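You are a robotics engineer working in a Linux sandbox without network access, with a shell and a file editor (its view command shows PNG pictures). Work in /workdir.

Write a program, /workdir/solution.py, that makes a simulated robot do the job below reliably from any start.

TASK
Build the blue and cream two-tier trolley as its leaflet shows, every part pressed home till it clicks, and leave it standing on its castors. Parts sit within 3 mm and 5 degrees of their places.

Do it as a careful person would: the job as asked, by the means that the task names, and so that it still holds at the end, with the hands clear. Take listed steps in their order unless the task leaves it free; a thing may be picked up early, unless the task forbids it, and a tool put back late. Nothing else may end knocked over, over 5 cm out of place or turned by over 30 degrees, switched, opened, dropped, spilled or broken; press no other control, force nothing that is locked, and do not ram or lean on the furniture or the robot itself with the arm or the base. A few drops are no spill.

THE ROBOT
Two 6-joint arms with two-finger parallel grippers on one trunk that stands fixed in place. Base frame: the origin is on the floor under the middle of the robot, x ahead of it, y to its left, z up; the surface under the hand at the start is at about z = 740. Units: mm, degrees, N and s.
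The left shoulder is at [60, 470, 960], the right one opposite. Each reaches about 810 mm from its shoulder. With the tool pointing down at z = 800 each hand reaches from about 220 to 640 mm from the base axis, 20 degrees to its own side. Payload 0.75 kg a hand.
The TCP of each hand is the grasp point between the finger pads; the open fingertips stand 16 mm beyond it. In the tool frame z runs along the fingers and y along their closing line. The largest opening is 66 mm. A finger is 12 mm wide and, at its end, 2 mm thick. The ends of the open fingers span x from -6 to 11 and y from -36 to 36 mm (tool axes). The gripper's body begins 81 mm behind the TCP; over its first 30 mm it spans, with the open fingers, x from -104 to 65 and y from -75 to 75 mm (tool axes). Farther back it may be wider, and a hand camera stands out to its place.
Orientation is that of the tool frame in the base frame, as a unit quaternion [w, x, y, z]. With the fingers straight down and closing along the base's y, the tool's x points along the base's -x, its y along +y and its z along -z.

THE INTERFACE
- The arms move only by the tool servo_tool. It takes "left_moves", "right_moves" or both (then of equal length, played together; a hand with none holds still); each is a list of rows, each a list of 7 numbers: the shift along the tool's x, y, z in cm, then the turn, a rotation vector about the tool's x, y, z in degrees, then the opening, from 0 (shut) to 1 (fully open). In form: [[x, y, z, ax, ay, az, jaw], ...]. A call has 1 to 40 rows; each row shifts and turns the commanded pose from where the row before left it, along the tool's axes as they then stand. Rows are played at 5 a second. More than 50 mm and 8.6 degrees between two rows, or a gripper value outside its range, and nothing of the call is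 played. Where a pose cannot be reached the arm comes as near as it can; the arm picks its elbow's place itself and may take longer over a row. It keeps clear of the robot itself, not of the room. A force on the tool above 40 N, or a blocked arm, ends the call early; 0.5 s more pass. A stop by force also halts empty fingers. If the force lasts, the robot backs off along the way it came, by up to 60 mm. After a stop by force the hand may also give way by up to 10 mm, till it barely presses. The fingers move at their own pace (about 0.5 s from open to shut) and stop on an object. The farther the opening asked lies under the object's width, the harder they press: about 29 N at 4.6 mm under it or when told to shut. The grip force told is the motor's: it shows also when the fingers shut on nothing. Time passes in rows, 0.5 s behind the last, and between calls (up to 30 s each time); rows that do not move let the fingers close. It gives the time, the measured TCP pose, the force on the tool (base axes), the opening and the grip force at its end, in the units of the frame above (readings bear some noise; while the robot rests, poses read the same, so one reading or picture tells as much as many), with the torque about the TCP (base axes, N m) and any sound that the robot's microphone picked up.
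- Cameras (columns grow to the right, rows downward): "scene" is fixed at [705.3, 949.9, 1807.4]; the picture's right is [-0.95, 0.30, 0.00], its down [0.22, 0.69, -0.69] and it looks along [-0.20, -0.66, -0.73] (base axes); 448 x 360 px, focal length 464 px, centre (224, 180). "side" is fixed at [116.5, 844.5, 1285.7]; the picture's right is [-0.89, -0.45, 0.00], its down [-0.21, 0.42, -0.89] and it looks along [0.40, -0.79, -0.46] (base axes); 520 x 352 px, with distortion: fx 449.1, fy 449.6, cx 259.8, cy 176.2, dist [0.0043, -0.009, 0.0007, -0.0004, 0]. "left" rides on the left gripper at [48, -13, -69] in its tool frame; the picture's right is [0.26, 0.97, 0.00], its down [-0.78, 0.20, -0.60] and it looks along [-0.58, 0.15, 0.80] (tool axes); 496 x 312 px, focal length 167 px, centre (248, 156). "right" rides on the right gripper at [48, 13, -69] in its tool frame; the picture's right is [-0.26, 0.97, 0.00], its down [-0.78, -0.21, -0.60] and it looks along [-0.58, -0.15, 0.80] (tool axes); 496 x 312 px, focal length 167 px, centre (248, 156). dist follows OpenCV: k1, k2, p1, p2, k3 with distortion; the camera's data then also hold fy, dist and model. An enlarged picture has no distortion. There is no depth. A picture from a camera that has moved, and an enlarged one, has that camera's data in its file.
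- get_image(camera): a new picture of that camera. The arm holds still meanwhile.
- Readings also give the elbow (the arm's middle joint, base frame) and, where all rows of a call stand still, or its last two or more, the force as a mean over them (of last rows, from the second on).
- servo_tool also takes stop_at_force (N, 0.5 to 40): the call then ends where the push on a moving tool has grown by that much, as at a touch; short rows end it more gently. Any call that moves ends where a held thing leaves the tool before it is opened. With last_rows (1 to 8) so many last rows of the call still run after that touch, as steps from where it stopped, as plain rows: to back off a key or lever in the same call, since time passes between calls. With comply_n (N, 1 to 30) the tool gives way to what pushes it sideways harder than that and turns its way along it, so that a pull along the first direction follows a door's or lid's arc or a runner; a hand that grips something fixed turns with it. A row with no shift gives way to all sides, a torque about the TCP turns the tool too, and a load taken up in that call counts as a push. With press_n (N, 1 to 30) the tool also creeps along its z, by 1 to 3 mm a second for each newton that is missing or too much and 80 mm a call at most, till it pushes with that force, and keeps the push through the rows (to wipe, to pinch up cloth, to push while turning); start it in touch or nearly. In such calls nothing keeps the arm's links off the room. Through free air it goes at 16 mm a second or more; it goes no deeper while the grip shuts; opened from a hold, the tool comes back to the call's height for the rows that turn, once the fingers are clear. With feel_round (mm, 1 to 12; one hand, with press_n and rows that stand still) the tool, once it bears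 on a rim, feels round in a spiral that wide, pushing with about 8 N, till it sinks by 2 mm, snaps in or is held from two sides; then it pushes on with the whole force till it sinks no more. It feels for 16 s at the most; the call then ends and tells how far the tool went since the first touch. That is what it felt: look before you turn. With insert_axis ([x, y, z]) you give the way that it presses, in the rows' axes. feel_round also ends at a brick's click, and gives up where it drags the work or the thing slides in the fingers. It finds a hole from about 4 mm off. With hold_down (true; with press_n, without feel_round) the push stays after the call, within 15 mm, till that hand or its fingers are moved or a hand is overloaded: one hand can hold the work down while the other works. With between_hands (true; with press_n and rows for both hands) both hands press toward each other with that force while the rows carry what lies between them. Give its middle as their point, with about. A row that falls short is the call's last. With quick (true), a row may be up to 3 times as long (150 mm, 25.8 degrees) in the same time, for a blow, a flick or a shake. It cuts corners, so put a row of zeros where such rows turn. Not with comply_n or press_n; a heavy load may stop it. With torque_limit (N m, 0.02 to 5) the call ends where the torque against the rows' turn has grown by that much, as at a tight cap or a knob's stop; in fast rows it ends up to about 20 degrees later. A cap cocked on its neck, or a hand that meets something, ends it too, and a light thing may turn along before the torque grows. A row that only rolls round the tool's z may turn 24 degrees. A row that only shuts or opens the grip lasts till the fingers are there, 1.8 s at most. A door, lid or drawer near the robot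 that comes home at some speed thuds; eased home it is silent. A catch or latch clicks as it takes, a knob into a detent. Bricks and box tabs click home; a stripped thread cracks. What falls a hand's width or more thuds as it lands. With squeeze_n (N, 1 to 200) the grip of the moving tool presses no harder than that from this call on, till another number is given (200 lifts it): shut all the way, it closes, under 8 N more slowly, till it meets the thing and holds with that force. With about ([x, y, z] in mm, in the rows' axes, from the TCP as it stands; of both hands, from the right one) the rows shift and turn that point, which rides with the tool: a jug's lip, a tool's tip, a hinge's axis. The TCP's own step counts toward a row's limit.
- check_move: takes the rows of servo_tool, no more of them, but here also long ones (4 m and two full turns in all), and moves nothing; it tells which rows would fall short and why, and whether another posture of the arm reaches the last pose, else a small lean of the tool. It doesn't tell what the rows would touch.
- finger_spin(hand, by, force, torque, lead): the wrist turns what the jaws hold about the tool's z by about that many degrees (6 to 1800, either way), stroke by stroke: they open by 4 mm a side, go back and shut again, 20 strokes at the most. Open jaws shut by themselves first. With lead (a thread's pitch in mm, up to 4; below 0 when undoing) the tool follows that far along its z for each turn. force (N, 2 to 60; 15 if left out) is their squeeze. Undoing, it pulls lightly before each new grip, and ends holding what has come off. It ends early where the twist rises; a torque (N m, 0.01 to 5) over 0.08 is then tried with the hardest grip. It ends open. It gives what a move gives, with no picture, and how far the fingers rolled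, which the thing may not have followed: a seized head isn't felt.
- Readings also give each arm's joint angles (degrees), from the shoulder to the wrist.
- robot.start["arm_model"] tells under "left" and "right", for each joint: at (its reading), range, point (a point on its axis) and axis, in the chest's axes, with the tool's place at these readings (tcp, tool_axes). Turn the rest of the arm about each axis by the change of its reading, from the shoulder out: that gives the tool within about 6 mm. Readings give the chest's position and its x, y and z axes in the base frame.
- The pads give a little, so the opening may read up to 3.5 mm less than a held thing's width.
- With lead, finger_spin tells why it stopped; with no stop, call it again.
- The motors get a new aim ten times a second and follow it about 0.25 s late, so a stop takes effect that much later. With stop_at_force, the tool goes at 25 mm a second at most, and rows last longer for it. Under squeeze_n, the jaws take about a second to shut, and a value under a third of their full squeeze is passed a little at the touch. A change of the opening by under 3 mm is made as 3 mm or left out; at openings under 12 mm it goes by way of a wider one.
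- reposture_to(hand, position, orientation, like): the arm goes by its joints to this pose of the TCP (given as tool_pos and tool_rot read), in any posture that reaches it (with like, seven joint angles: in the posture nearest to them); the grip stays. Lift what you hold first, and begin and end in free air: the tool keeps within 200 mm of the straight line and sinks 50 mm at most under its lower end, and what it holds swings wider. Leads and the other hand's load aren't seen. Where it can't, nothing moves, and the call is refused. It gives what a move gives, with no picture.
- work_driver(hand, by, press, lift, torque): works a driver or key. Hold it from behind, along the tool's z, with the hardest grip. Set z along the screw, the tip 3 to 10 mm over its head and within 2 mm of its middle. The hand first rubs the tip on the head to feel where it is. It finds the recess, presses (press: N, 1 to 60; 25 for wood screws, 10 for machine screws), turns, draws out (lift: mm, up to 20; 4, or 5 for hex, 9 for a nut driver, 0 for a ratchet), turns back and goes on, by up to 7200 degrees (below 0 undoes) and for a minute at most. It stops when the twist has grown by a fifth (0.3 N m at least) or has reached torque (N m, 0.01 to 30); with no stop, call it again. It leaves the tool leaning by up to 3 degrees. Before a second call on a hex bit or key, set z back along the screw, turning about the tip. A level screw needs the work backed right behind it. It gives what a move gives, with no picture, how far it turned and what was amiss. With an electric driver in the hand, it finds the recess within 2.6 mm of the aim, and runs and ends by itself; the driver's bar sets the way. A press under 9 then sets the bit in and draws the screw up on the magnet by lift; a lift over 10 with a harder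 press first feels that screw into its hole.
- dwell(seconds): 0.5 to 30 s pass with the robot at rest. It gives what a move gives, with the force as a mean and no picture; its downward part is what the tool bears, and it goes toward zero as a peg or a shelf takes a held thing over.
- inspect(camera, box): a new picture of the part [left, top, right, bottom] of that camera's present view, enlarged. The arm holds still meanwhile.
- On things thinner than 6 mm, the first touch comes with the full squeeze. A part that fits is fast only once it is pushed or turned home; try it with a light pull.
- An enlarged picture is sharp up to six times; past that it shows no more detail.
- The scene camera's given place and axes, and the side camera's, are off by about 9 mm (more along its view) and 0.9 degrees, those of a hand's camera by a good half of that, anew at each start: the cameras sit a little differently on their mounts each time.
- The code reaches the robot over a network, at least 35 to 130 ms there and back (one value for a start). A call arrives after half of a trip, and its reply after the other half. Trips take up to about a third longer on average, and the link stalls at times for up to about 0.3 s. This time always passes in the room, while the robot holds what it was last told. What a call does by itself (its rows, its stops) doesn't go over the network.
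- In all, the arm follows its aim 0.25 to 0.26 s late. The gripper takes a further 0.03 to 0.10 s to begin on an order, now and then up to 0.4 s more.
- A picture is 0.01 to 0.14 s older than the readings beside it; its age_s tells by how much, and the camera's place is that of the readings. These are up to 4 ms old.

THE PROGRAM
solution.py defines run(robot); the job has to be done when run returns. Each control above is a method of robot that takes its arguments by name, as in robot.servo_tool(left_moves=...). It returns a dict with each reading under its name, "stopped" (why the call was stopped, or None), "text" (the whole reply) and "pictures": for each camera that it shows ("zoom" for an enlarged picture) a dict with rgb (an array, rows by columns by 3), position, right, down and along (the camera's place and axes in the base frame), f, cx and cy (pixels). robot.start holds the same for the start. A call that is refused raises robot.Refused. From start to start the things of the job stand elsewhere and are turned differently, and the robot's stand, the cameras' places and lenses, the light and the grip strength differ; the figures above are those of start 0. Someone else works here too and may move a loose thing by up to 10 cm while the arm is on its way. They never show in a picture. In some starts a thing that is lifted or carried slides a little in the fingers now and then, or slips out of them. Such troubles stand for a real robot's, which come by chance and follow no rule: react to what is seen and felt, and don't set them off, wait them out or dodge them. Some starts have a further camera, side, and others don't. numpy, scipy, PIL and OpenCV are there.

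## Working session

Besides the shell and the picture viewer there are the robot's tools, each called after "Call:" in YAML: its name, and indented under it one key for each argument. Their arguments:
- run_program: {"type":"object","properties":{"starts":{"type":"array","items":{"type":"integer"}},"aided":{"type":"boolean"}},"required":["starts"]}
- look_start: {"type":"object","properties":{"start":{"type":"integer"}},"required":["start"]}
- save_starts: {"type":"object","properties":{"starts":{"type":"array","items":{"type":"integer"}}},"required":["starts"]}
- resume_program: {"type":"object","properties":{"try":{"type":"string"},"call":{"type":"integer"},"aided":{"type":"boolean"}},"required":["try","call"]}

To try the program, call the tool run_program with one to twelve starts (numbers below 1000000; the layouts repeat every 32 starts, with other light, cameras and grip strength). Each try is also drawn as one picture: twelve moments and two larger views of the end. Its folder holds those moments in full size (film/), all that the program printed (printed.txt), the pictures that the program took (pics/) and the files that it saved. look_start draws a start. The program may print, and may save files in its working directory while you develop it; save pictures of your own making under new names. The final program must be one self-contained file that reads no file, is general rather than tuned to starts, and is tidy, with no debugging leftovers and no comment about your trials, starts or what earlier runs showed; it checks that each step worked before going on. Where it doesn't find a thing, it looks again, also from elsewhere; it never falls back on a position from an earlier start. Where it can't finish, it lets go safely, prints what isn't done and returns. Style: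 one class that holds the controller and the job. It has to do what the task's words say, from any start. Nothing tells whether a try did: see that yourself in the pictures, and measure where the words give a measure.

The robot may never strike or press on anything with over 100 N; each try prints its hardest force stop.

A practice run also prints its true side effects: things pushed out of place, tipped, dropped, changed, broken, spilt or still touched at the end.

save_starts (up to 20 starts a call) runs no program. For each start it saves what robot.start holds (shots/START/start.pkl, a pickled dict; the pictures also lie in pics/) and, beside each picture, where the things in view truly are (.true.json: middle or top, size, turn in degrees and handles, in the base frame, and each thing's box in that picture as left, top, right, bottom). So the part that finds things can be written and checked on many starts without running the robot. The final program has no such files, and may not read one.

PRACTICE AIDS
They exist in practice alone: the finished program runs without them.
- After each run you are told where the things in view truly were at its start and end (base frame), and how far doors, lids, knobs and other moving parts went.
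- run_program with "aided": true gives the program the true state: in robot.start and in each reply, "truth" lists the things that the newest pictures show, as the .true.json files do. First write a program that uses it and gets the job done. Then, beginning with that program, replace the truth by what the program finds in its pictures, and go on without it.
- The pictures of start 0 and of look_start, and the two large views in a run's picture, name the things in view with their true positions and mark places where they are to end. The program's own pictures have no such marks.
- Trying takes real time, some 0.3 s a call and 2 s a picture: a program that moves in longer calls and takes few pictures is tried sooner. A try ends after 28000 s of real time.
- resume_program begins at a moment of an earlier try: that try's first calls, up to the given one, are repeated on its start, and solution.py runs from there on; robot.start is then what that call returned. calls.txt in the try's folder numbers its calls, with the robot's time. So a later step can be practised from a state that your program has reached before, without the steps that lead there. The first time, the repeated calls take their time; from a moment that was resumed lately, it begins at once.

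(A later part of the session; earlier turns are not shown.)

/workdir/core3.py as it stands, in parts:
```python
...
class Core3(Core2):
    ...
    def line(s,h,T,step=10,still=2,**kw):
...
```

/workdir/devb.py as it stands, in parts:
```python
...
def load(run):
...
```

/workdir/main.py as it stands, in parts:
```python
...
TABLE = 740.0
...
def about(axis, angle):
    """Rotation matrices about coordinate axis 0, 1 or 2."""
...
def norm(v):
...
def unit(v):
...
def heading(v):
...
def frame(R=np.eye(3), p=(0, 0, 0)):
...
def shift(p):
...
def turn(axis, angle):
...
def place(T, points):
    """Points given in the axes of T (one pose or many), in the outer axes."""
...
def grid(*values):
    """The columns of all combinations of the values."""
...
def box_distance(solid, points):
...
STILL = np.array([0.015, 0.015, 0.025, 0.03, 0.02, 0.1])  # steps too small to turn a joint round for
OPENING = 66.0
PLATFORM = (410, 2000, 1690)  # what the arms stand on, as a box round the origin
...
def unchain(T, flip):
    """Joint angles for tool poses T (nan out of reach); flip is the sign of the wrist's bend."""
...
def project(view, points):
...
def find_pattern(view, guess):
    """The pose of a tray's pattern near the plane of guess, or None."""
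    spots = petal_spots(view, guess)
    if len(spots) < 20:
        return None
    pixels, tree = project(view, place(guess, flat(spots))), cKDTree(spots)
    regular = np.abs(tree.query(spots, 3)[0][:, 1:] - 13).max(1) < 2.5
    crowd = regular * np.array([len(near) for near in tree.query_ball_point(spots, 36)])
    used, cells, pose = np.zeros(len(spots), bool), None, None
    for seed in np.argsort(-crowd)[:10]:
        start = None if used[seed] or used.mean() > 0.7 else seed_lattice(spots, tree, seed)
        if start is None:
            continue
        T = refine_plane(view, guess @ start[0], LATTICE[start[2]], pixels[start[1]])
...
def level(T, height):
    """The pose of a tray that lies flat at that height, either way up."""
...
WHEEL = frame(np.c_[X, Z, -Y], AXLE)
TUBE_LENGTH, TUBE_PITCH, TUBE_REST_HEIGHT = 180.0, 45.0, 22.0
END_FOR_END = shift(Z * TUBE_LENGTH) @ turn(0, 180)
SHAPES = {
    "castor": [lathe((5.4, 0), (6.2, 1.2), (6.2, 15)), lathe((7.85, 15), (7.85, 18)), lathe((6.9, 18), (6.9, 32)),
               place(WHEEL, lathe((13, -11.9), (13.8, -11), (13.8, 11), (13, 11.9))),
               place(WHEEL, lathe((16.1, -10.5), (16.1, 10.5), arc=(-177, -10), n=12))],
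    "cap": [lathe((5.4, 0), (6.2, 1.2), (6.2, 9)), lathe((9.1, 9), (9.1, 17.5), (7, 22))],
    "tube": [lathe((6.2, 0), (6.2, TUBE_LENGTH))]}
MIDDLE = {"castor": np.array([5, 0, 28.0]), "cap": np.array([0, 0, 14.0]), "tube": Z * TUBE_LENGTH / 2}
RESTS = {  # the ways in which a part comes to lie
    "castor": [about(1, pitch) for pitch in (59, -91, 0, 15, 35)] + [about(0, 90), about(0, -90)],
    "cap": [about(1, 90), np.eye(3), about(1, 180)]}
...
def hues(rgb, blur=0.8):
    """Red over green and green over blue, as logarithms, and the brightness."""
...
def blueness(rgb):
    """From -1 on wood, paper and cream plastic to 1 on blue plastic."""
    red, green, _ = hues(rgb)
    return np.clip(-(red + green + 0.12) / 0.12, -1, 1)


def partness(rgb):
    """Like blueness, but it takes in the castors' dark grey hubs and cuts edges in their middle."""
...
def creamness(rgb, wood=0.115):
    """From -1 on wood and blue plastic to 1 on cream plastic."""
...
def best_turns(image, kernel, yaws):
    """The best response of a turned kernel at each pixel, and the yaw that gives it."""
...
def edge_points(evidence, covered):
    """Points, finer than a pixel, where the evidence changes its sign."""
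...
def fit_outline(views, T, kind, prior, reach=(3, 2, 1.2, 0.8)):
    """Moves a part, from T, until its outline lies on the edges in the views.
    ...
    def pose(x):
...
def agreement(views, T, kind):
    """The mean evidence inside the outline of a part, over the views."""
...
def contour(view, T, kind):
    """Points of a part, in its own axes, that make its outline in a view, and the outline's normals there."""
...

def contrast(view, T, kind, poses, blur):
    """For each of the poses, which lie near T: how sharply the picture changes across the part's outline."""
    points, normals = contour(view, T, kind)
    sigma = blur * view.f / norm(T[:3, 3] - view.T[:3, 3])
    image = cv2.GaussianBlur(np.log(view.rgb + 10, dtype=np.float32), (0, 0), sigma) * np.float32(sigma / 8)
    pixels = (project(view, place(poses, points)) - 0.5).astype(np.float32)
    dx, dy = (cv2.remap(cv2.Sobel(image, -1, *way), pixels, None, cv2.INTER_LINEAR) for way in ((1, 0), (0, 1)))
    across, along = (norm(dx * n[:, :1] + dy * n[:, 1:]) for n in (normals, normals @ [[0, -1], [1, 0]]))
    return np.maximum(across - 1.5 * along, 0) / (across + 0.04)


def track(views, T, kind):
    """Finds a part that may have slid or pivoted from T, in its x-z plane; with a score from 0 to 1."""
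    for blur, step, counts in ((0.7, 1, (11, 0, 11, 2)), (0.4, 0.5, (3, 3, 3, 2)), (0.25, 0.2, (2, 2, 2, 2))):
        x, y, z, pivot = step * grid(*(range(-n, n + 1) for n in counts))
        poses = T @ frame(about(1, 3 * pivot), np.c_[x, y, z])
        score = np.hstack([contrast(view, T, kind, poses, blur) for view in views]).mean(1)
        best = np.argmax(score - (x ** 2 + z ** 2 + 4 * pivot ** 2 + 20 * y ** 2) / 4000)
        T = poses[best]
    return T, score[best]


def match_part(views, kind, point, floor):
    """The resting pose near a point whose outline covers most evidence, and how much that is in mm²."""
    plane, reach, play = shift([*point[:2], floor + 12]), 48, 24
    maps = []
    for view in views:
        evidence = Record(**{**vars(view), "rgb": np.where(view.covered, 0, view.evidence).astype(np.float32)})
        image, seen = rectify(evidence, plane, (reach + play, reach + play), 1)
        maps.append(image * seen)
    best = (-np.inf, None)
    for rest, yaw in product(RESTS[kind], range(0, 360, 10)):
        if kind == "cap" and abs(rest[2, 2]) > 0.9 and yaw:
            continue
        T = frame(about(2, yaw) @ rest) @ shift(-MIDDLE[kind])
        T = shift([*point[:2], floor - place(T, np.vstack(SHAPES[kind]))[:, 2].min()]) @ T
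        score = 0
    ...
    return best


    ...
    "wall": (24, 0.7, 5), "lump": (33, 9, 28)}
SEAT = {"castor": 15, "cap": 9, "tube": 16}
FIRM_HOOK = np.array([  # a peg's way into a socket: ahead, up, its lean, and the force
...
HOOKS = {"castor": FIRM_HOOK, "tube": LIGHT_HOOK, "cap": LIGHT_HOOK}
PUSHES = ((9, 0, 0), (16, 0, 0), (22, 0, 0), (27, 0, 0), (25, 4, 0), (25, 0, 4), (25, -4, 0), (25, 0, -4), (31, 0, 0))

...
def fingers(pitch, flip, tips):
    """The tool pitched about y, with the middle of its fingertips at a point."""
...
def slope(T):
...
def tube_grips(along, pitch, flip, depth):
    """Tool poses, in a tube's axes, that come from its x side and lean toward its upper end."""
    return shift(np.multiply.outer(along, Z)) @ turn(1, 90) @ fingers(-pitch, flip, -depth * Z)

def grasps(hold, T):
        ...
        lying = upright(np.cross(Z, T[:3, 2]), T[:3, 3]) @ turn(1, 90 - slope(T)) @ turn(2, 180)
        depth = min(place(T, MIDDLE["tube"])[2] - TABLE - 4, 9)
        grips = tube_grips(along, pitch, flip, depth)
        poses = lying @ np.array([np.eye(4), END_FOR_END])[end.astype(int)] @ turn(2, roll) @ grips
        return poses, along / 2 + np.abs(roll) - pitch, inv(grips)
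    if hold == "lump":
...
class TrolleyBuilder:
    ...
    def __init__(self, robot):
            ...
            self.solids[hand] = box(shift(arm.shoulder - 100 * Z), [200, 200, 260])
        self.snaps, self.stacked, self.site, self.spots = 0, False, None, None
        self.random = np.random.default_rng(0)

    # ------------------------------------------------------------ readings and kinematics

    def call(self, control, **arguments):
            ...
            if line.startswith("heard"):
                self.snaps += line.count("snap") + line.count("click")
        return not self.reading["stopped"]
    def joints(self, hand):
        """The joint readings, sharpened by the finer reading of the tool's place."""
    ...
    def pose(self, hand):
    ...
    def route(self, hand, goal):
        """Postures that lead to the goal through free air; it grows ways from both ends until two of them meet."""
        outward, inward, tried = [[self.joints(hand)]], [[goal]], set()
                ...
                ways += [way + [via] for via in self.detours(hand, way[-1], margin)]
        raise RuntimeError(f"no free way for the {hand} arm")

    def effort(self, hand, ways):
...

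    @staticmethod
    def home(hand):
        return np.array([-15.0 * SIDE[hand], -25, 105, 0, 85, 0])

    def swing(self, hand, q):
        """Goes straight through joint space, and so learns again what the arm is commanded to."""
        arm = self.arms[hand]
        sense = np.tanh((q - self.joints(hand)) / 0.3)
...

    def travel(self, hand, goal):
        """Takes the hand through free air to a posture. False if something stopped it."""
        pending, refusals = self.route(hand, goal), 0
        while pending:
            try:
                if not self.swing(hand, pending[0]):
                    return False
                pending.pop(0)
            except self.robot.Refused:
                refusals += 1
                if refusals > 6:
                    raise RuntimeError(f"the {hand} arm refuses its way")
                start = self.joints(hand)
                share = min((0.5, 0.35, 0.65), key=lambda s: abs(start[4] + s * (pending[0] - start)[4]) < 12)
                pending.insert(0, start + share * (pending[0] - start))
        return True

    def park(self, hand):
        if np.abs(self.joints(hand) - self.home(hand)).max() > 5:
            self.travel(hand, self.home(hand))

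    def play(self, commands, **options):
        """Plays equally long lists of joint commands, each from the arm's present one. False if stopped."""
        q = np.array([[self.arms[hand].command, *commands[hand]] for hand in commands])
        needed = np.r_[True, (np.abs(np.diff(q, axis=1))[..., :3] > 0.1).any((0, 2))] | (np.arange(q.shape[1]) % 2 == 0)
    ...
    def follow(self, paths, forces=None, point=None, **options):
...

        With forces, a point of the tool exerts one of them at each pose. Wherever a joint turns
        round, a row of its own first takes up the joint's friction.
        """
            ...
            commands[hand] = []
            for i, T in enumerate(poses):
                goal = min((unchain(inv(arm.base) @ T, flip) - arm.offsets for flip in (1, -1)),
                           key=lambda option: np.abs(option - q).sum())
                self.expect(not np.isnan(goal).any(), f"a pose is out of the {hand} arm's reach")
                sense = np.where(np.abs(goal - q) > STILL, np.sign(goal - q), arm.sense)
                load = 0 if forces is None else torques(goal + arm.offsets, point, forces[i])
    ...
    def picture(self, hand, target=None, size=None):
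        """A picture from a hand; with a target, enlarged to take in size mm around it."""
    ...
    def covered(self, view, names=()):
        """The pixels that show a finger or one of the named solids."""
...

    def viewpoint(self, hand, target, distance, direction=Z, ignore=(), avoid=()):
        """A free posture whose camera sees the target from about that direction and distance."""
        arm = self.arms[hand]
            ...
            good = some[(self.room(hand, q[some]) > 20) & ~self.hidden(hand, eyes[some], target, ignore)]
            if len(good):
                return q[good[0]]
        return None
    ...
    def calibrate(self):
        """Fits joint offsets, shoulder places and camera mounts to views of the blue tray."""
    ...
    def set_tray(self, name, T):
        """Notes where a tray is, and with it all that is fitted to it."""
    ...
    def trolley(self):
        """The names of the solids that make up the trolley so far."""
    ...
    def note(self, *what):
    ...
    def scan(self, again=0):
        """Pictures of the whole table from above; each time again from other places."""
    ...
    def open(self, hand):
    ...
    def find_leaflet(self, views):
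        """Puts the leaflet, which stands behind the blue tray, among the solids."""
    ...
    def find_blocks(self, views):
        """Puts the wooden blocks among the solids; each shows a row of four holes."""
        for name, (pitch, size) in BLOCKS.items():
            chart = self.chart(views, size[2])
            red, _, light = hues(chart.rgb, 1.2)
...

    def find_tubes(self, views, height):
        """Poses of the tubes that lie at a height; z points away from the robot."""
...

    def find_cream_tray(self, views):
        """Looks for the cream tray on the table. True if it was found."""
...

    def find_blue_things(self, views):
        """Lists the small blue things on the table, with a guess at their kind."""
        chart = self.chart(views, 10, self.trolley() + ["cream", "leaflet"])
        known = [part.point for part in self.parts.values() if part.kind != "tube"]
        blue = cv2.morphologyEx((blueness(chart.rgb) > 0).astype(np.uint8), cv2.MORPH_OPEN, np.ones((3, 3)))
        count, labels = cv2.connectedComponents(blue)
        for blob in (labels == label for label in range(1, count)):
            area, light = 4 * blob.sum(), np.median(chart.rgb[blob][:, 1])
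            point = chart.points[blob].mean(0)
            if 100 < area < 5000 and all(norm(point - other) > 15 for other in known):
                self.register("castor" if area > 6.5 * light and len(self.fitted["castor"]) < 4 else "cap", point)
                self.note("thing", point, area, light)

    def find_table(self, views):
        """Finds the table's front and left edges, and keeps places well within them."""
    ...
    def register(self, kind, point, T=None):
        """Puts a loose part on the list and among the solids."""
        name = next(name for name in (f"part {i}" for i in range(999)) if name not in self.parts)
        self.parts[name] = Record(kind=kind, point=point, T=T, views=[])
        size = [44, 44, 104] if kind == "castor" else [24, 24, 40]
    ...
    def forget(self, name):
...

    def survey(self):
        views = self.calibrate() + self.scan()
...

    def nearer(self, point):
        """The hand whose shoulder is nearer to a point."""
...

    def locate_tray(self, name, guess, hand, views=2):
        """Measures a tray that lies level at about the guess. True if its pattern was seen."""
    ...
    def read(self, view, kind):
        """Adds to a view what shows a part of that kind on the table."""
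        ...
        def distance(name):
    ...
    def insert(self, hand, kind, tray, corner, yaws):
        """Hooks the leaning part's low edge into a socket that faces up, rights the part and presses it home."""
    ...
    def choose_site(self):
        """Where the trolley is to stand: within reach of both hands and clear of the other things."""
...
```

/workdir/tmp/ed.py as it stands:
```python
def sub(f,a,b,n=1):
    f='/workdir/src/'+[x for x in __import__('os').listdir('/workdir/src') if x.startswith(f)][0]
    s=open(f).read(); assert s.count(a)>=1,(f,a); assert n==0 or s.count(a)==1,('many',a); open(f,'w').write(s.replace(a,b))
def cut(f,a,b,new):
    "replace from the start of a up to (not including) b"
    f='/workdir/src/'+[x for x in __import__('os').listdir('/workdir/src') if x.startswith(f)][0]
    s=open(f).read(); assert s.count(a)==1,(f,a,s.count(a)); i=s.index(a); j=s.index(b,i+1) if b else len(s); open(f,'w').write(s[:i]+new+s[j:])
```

View /workdir/tmp/a.png

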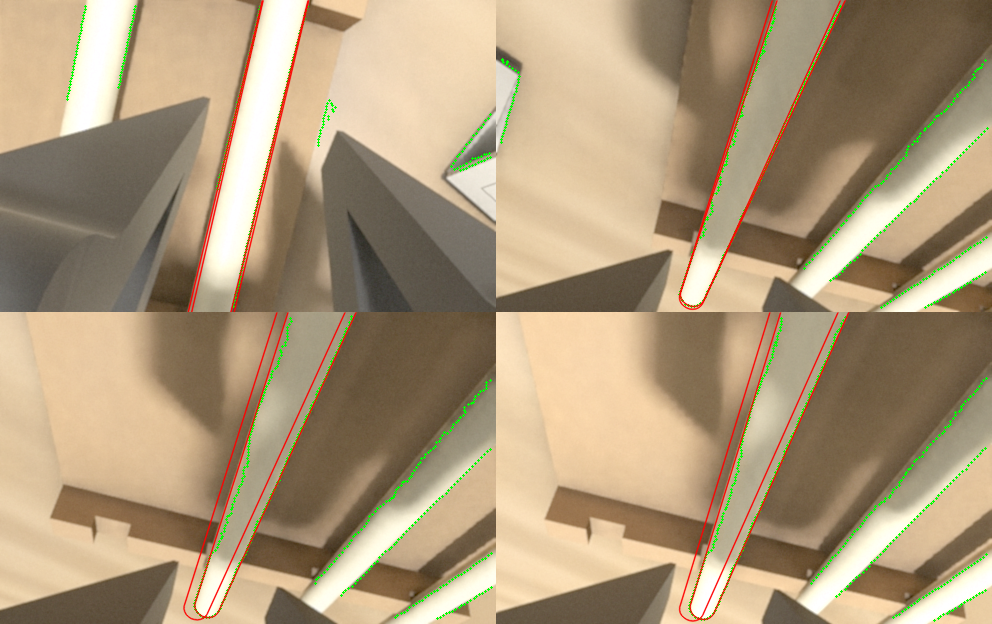

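```bash
cd /workdir; cat > tmp/ex.py <<'E'
import glob,sys
from devb import *
def support(views,T,kind):
    near=[]
    for v in views:
        p,_=contour(v,T,kind)
        if len(p) and len(v.edges): near+=list(cKDTree(v.edges).query(project(v,place(T,p)))[0]*norm(T[:3,3]-v.T[:3,3])/v.f<1.5)
    return np.mean(near) if near else 0
rows=[]
for d in sorted(glob.glob('runs/052_*')):
    run=d[5:]; s,L=load(run); G=[V for V in L if V.tag=='examine']
    N=[l for l in open(d+'/notes.txt') if ' examine ' in l]
    for l in N[:26]:
        v=int(l.split()[2][1:-1]); views=[V for V in L[v-3:v] if V.tag=='examine']
        p=np.array(l.split('[')[2].split(']')[0].split(),float); s.solids=views[0].solids; s.stacked=any(n.startswith('cream') and b.T[2,3]>900 for n,b in s.solids.items())
        for V in views: s.read(V,'castor')
        score,T,kind=max(((*match_part(views,k,p,TABLE),k) for k in RESTS),key=lambda m:m[0])
        T=fit_outline(views,T,kind,[.03]*3+[.1]*3); q=place(T,MIDDLE[kind])
        tr=[t for V in views for t in V.truth or [] if t['name'] in('blue castor','blue end cap')]
        t=min(tr,key=lambda t:norm(np.array(t['centre'])-q)) if tr else None
        low=place(T,np.vstack(SHAPES[kind]))[:,2].min()-TABLE
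        rows.append((support(views,T,kind),run,v,kind,int(score),round(agreement(views,T,kind),2),round(low,1),t and (t['name'][5:],int(norm(np.array(t['centre'])-q)))))
rows.sort(key=lambda r:r[0])
for r in rows[:22]: print('%.2f'%r[0],*r[1:])
print(len(rows),np.percentile([r[0] for r in rows],[25,50,75]),np.percentile([r[6] for r in rows],[5,25,50,75,95]))
E
time ./py tmp/ex.py
```

```text
0.32 052_start2 54 castor 687 0.69 -4.6 ('end cap', 14)
0.32 052_start2 57 castor 585 0.64 0.3 ('end cap', 15)
0.35 052_start2 60 castor 668 0.59 -0.7 ('end cap', 16)
0.46 052_start2 73 castor 646 0.55 -1.7 ('castor', 24)
0.54 052_start2 76 castor 600 0.46 -3.7 ('castor', 26)
0.64 052_start2 79 castor 704 0.56 -1.4 ('castor', 24)
0.66 052_start2 63 castor 977 0.69 0.8 ('castor', 22)
0.68 052_start8 36 castor 839 0.62 -0.7 ('castor', 17)
0.73 052_start1 77 castor 906 0.7 0.3 ('castor', 21)
0.75 052_start2 36 castor 870 0.73 -0.6 ('castor', 21)
0.81 052_start8 70 castor 882 0.68 -0.3 ('castor', 20)
0.81 052_start1 73 castor 908 0.74 -0.7 ('castor', 21)
0.81 052_start8 40 castor 880 0.73 -1.9 ('castor', 20)
0.83 052_start1 62 cap 264 0.71 0.2 ('end cap', 1)
0.84 052_start2 87 cap 298 0.76 0.4 ('end cap', 3)
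0.84 052_start1 36 castor 920 0.77 0.8 ('castor', 17)
0.84 052_start8 74 castor 960 0.74 -0.3 ('castor', 20)
0.85 052_start1 40 castor 978 0.79 -0.1 ('castor', 18)
0.87 052_start0 41 castor 979 0.73 -0.7 ('castor', 30)
0.87 052_start1 69 castor 1070 0.81 -0.2 ('castor', 17)
0.87 052_start2 95 cap 303 0.81 -0.0 ('end cap', 2)
0.87 052_start1 50 cap 303 0.76 0.4 ('end cap', 4)
91 [0.88 0.93 0.97] [-1.55 -0.6   0.    0.4   1.1 ]
real	1m32.547s
user	1m29.178s
sys	0m0.780s
```

```bash
cd /workdir; cp -r src src_052; ./py - <<'E'
from ed import *
# ---------------- parts
sub('30','''    red, green, _ = hues(rgb)
    return np.clip(np.minimum((wood - red) / 0.06, (green - 0.07) / 0.06), -1, 1)''','''    red, green, light = hues(rgb)
    return np.clip(np.minimum((wood - red) / 0.06, np.maximum((green - 0.07) / 0.06, (light - 235) / 10)), -1, 1)''')
cut('30','def contrast(','def contrast(view','') if 0 else None
sub('30','''def contrast(view, T, kind, poses, blur):''','''def support(views, T, kind):
    """The share of a part's outline that runs along edges in the views."""
    near = [False]
    for view in views:
        pixels = project(view, place(T, contour(view, T, kind)[0]))
        near += list(cKDTree(view.edges).query(pixels)[0] * norm(T[:3, 3] - view.T[:3, 3]) / view.f < 1.5)
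    return np.mean(near)


def contrast(view, T, kind, poses, blur):''')
sub('30','''    points, normals = contour(view, T, kind)
    sigma''','''    points, normals = contour(view, T, kind)
    if len(points) == 0:
        return np.zeros((len(poses), 1))
    sigma''')
cut('30','def track(','def match_part','''def track(views, T, kind, plane):
    """Finds a part that may have slid or pivoted from T in the x-z plane of a frame of its own; with a score."""
    for blur, step, counts in ((0.7, 1, (11, 0, 11, 2)), (0.4, 0.5, (3, 3, 3, 2)), (0.25, 0.2, (2, 2, 2, 2))):
        x, y, z, pivot = step * grid(*(range(-n, n + 1) for n in counts))
        pivot = pivot * (3 if kind == "castor" and step == 1 else 1)
        poses = T @ plane @ frame(about(1, 3 * pivot), np.c_[x, y, z]) @ inv(plane)
        score = np.hstack([contrast(view, T, kind, poses, blur) for view in views]).mean(1)
        best = np.argmax(score - (x ** 2 + z ** 2 + 4 * pivot ** 2 + 20 * y ** 2) / 4000)
        T = poses[best]
    return T, score[best]


''')
sub('30','''SEAT = {''','''KINDS = {"wheel": "castor", "stem": "castor", "hood": "castor", "cap": "cap", "lump": "cap", "tube": "tube"}
SEAT = {''')
sub('30','''        depth = min(place(T, MIDDLE["tube"])[2] - TABLE - 4, 9)
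        grips = tube_grips(along, pitch, flip, depth)''','''        depth = np.minimum(place(T, MIDDLE["tube"])[2] - TABLE - 1.5 - pitch / 10 - np.abs(roll) / 5, 9)
        grips = tube_grips(along, pitch, flip, depth)''')
sub('30','return poses, along / 2 + np.abs(roll) - pitch, inv(grips)','return poses, along / 2 + np.abs(roll) - pitch + 12 * (9 - depth), inv(grips)')
sub('30','fingers(-pitch, flip, -depth * Z)','fingers(-pitch, flip, -np.multiply.outer(depth, Z))')
sub('30','''(25, 4, 0), (25, 0, 4), (25, -4, 0), (25, 0, -4), (31, 0, 0))''','''(25, 3, 0), (25, 0, 3), (25, -3, 0), (25, 0, -3), (31, 0, 0))
CLICKS = 13  # of the castors, the tubes, the cream tray and the caps''')
sub('10','''OPENING = 66.0''','''REACH = 596.0  # of the wrist
OPENING = 66.0''')
# ---------------- control
sub('50','''        self.snaps, self.stacked, self.site, self.spots = 0, False, None, None''','''        self.snaps, self.stacked, self.site, self.spots, self.relays = 0, False, None, None, []''')
sub('50','''line.count("snap") + line.count("click")''','''line.count("snap") + line.count("click") - line.count("pop")''')
sub('50','''        """Postures that lead to the goal through free air; it grows ways from both ends until two of them meet."""''','''        """Postures that lead to the goal through free air, or None. It grows ways from both ends until two meet."""''')
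sub('50','''        raise RuntimeError(f"no free way for the {hand} arm")
''','''        return None
''')
cut('50','    def travel(','    def play(','''    def travel(self, hand, goal):
        """Takes the hand through free air to a posture. False if there is no way or something stopped it."""
        pending = self.route(hand, goal)
        for _ in range(40 if pending else 0):
            try:
                if not self.swing(hand, pending[0]):
                    break
                pending.pop(0)
                if not pending:
                    return True
            except self.robot.Refused:
                start = self.joints(hand)
                share = min((0.5, 0.35, 0.65), key=lambda s: abs(start[4] + s * (pending[0] - start)[4]) < 12)
                pending.insert(0, start + share * (pending[0] - start))
        return False

    def park(self, *hands):
        """Takes the hands out of the way; if one is hemmed in, it goes after the other."""
        for hand in hands * 2:
            if np.abs(self.joints(hand) - self.home(hand)).max() > 5:
                self.travel(hand, self.home(hand))
        self.expect(all(np.abs(self.joints(hand) - self.home(hand)).max() < 10 for hand in hands), "an arm is hemmed in")

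''')
sub('50','''            for i, T in enumerate(poses):
                goal = min((unchain(inv(arm.base) @ T, flip) - arm.offsets for flip in (1, -1)),
                           key=lambda option: np.abs(option - q).sum())
                self.expect(not np.isnan(goal).any(), f"a pose is out of the {hand} arm's reach")
''','''            for i, T in enumerate(inv(arm.base) @ poses):
                wrist = place(T, -HAND * Z)
                T = shift(unit(wrist) * min(REACH - norm(wrist), 0)) @ T
                goal = min((unchain(T, flip) - arm.offsets for flip in (1, -1)), key=lambda g: np.abs(g - q).sum())
''')
sub('50','''        With forces, a point of the tool exerts one of them at each pose. Wherever a joint turns
        round, a row of its own first takes up the joint's friction.''','''        With forces, a point of the tool exerts one of them at each pose. Wherever a joint turns round,
        a row of its own first takes up the joint's friction. Poses beyond the reach are drawn in.''')
sub('50','''    def viewpoint(self, hand, target, distance, direction=Z, ignore=(), avoid=()):
        """A free posture whose camera sees the target from about that direction and distance."""''','''    def viewpoints(self, hand, target, distance, direction=Z, ignore=(), avoid=()):
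        """Yields free postures whose camera sees the target from about that direction and distance."""''')
cut('50','''            if len(good):
                return q[good[0]]''',None,'''            yield from q[good[:1]]

    def look(self, hand, target, distance, size=None, **wishes):
        """Goes to a viewpoint and takes a picture there; None if it gets to none."""
        for _, q in zip(range(3), self.viewpoints(hand, np.asarray(target, float), distance, **wishes)):
            if self.travel(hand, q):
                return self.picture(hand, target if size else None, size)
        return None

    def look_round(self, count, hand, target, distance, size=None, **wishes):
        """Up to so many pictures of a target, from different sides."""
        views = []
        for _ in range(count):
            view = self.look(hand, target, distance, size, avoid=views, **wishes)
            views += [view] if view else []
        return views
''')
sub('50','''    # ------------------------------------------------------------ readings and kinematics
''','''    @staticmethod
    def expect(condition, trouble):
        if not condition:
            raise RuntimeError(trouble)

    # ------------------------------------------------------------ readings and kinematics
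''')
# ---------------- survey
sub('60','''            chart = self.chart(views, size[2])''','''            chart = self.chart(views, size[2], ["rest"])''')
cut('60','    def find_tubes(','    def find_cream_tray','''    def find_tubes(self, views):
        """Poses of the tubes that lie on their rest or on the table, the clearest first."""
        def kernel(yaw):
            core = bar(TUBE_LENGTH / 2, 5, yaw, 54)
            rim = bar(TUBE_LENGTH / 2 + 12, 15, yaw, 54) - bar(TUBE_LENGTH / 2 + 2, 8, yaw, 54)
            return core / core.sum() - 1.5 * rim / rim.sum()

        charts = [self.chart(views, height, self.trolley() + ["cream", "leaflet"]) for height in TUBE_HEIGHTS]
        creams = [np.float32((creamness(chart.rgb) + 1) / 2 * (chart.count > 0)) for chart in charts]
        score, yaw = map(np.array, zip(*(best_turns(cream, kernel, range(-90, 90, 2)) for cream in creams)))
        points, tubes = np.array([chart.points for chart in charts]), []
        while score.max() > 0.45 and len(tubes) + len(self.fitted["tube"]) < 4:
            at = np.unravel_index(score.argmax(), score.shape)
            T = frame(about(2, yaw[at]) @ about(1, 90), points[at])
            self.note("tube", score[at], points[at], yaw[at])
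            score[box_distance(box(T, [60, 30, 310]), points) < 0] = 0
            tubes.append(T @ shift(-MIDDLE["tube"]))
        return tubes

    def list_tubes(self, views):
        """Lists the loose tubes anew, and puts the rest that bears them among the solids."""
        for name in self.loose("tube"):
            self.forget(name)
        tubes = self.find_tubes(views)
        for T in tubes:
            self.register("tube", place(T, MIDDLE["tube"]), T)
        borne = np.array([T for T in tubes if T[2, 3] > TABLE + 15])
        if len(borne) == 0:
            return
        middle = place(borne, MIDDLE["tube"]).mean(0)
        rest = frame(about(2, heading(borne[0, :3, 2])), [*middle[:2], TABLE])
        known = self.solids.get("rest")
        if known is None or np.abs(place(inv(known.T), middle)[0]) > 6 or box_distance(known, middle) > 0:
            width = 184 + TUBE_PITCH * (4 - len(borne))
            self.solids["rest"] = box(rest, [150, width, 8 + 40])
            for x in (55, -55):
                self.solids[f"rail {x}"] = box(rest @ shift(X * x), [21, width, 48])

''')
sub('30','TUBE_LENGTH, TUBE_PITCH, TUBE_REST_HEIGHT = 180.0, 45.0, 22.0','TUBE_LENGTH, TUBE_PITCH, TUBE_HEIGHTS = 180.0, 45.0, (22.0, 6.2)')
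sub('60','''        if known is None or np.abs(place(inv(known.T), middle)[0]) > 6 or box_distance(known, middle) > 0:
            width = 184 + TUBE_PITCH * (4 - len(borne))
            self.solids["rest"] = box(rest, [150, width, 8 + 40])''','''        if known is None or (np.abs(place(inv(known.T), place(borne, MIDDLE["tube"])))[:, :2] > [8, known.half[1] - 15]).any():
            width = 184 + TUBE_PITCH * (4 - len(borne))
            self.solids["rest"] = box(rest, [150, width, 8])''')
sub('60','''            chart = self.chart(views, size[2], ["rest"])''','''            chart = self.chart(views, size[2], ["rest", "rail 55", "rail -55"])''')
cut('60','    def find_blue_things(','    def find_table','''    def find_blue_things(self, views):
        """Lists the small blue things on the table that aren't known yet, with a guess at their kind."""
        chart = self.chart(views, 10, self.trolley() + self.measured() + ["cream", "leaflet"])
        known = [part.point for part in self.parts.values() if part.T is None]
        blue = cv2.morphologyEx((blueness(chart.rgb) > 0).astype(np.uint8), cv2.MORPH_OPEN, np.ones((3, 3)))
        count, labels = cv2.connectedComponents(blue)
        for blob in (labels == label for label in range(1, count)):
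            area, light = 4 * blob.sum(), np.median(chart.rgb[blob][:, 1])
            point = chart.points[blob].mean(0)
            if 100 < area < 5000 and all(norm(point - other) > 20 for other in known):
                self.register("castor" if area > 6.5 * light and len(self.fitted["castor"]) < 4 else "cap", point)
                self.note("thing", point, area, light)

''')
sub('60','Record(kind=kind, point=point, T=T, views=[])','Record(kind=kind, point=point, T=T)')
cut('60','    def survey(self)','    def nearer(','''    def loose(self, kind):
        return [name for name, part in self.parts.items() if part.kind == kind]

    def measured(self):
        """The names of the castors and caps on the table whose pose is known."""
        return [name for name, part in self.parts.items() if part.kind != "tube" and part.T is not None]

    def survey(self):
        """Calibrates the arms and finds everything on the table."""
        views = self.calibrate() + self.scan()
        self.find_trolley()
        self.find_leaflet(views)
        self.find_cream_tray(views)
        self.list_tubes(views)
        self.find_blocks(views)
        self.find_blue_things(views)
        self.find_table(views)
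        self.site = self.choose_site()

''')
cut('60','    def locate_tray(',None,'''    def locate_tray(self, name, guess, hand):
        """Measures a tray that lies level at about the guess. True if its pattern was seen so."""
        floor, seen = shift(Z * FLOOR * (guess[2, 2] > 0)), []
        while len(seen) < 3 and (view := self.look(hand, guess[:3, 3], 230, ignore=[name], avoid=seen)):
            seen.append(view)
            found = find_pattern(view, guess @ floor)
            if found and len(found.points) > 35 and found.lead > 1:
                self.note("tray", name, len(found.points), found.T[:3, 3], found.T[:3, 2], heading(found.T[:3, 0]))
                if np.abs(place(found.T @ inv(floor), SOCKETS)[:, 2] - guess[2, 3]).max() < 8:
                    self.set_tray(name, level(found.T, guess[2, 3]))
                    return True
        return False

    def find_trolley(self):
        """Measures the trolley's top tray. If need be it looks around, and tries a bare tray either way up."""
        name = "cream" if self.stacked else "blue"
        guesses = [self.trays[name]]
        if len(self.fitted["castor"]) == 4 and not self.fitted["tube"]:
            guesses = [level(T, TABLE + (CASTOR_HEIGHT if T[2, 2] > 0 else TRAY[2])) for T in guesses[0] @ turn(0, np.array([0, 180]))]
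        for aside, guess in product(([0, 0, 0], [0, -90, 0], [0, 90, 0], [-90, 0, 0]), guesses):
            hand = self.nearer(guess[:3, 3] + aside)
            self.park(OTHER[hand])
            if self.locate_tray(name, shift(aside) @ guess, hand):
                return
        raise RuntimeError("the trolley is not to be seen standing")

    # ------------------------------------------------------------ parts from close by

    def read(self, view, kind, hide=()):
        """Adds to a view what shows a part of that kind on the table."""
        view.evidence = creamness(view.rgb, 0.145) if kind == "tube" else partness(view.rgb)
        view.covered = self.covered(view, self.trolley() + list(hide))
        view.edges = edge_points(view.evidence, view.covered)
        return view

    def measure(self, name, hand):
        """Looks closely at a castor or cap. Its new name on the list, or None if nothing is there."""
        point = self.parts[name].point
        for _ in range(3):
            views = self.look_round(3, hand, point, 160, 120, ignore=[name])
            self.forget(name)
            views = [self.read(view, "castor", self.measured()) for view in views]
            matches = [(*match_part(views, kind, point, TABLE), kind) for kind in RESTS if views and len(self.fitted[kind]) < 4]
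            fits = [(fit_outline(views, T, kind, [0.03] * 3 + [0.1] * 3), kind)
                    for score, T, kind in sorted(matches, key=lambda match: -match[0]) if score > 100]
            for T, kind in fits:
                self.note("examine", kind, agreement(views, T, kind), support(views, T, kind), place(T, MIDDLE[kind]), T[:3, 2], T[:3, 1])
                if agreement(views, T, kind) > 0.5 and support(views, T, kind) > 0.6:
                    name = self.register(kind, place(T, MIDDLE[kind]), T)
                    self.find_blue_things(views)
                    return name
            if not fits:
                return None
            point = place(fits[0][0], MIDDLE[fits[0][1]])
            name = self.register(fits[0][1], point)
        self.forget(name)
        return None

    def examine(self, name, hand):
        """Measures a castor or cap and its neighbours, by that hand if it is near enough. Returns as measure does."""
        if norm(self.parts[name].point - self.arms[hand].shoulder) > 680:
            hand = self.nearer(self.parts[name].point)
        self.park(OTHER[hand])
        name = self.measure(name, hand)
        for other, part in list(self.parts.items()) if name else ():
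            if part.T is None and norm(part.point - self.parts[name].point) < 70:
                self.measure(other, hand)
        return name

    def find(self, kind, hand):
        """The name of a castor or cap, as near to that hand as there is one, freshly measured."""
        for again in range(4):
            for _ in range(12):
                names = [name for name, part in self.parts.items() if part.kind == kind or again and part.T is None]
                if not names:
                    break
                name = self.examine(min(names, key=lambda name: norm(self.parts[name].point - self.arms[hand].shoulder)), hand)
                if name and self.parts[name].kind == kind:
                    return name
            for name in self.measured() if again else ():
                self.forget(name)
            self.find_blue_things(self.scan(again))
        raise RuntimeError(f"no further {kind} is to be found")

    def find_tube(self):
        """The name of the loose tube that lies nearest to the trolley, freshly measured."""
        def nearest():
            return min(self.loose("tube"), key=lambda name: norm(self.parts[name].point - self.trays["blue"][:3, 3]))

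        for again in range(6):
            if not self.loose("tube"):
                self.list_tubes(self.scan(again))
                continue
            point = self.parts[nearest()].point
            self.park(OTHER[self.nearer(point)])
            views = [self.read(view, "tube") for view in self.look_round(3, self.nearer(point), point, 210, ignore=self.solids)]
            self.list_tubes(views)
            if self.loose("tube") and norm(self.parts[nearest()].point - point) < 50:
                name = nearest()
                T = fit_outline(views, self.parts[name].T, "tube", [0.3, 0.3, 3, 0.1, 0.1, 0.3], (5, 3, 2, 1.5))
                self.note("tube fit", agreement(views, T, "tube"), support(views, T, "tube"), place(T, MIDDLE["tube"]), place(T, MIDDLE["tube"]) - self.parts[name].point, slope(T))
                self.forget(name)
                return self.register("tube", place(T, MIDDLE["tube"]), T)
        raise RuntimeError("no further tube is to be found")
''')
E
```

```text
(no output)
```

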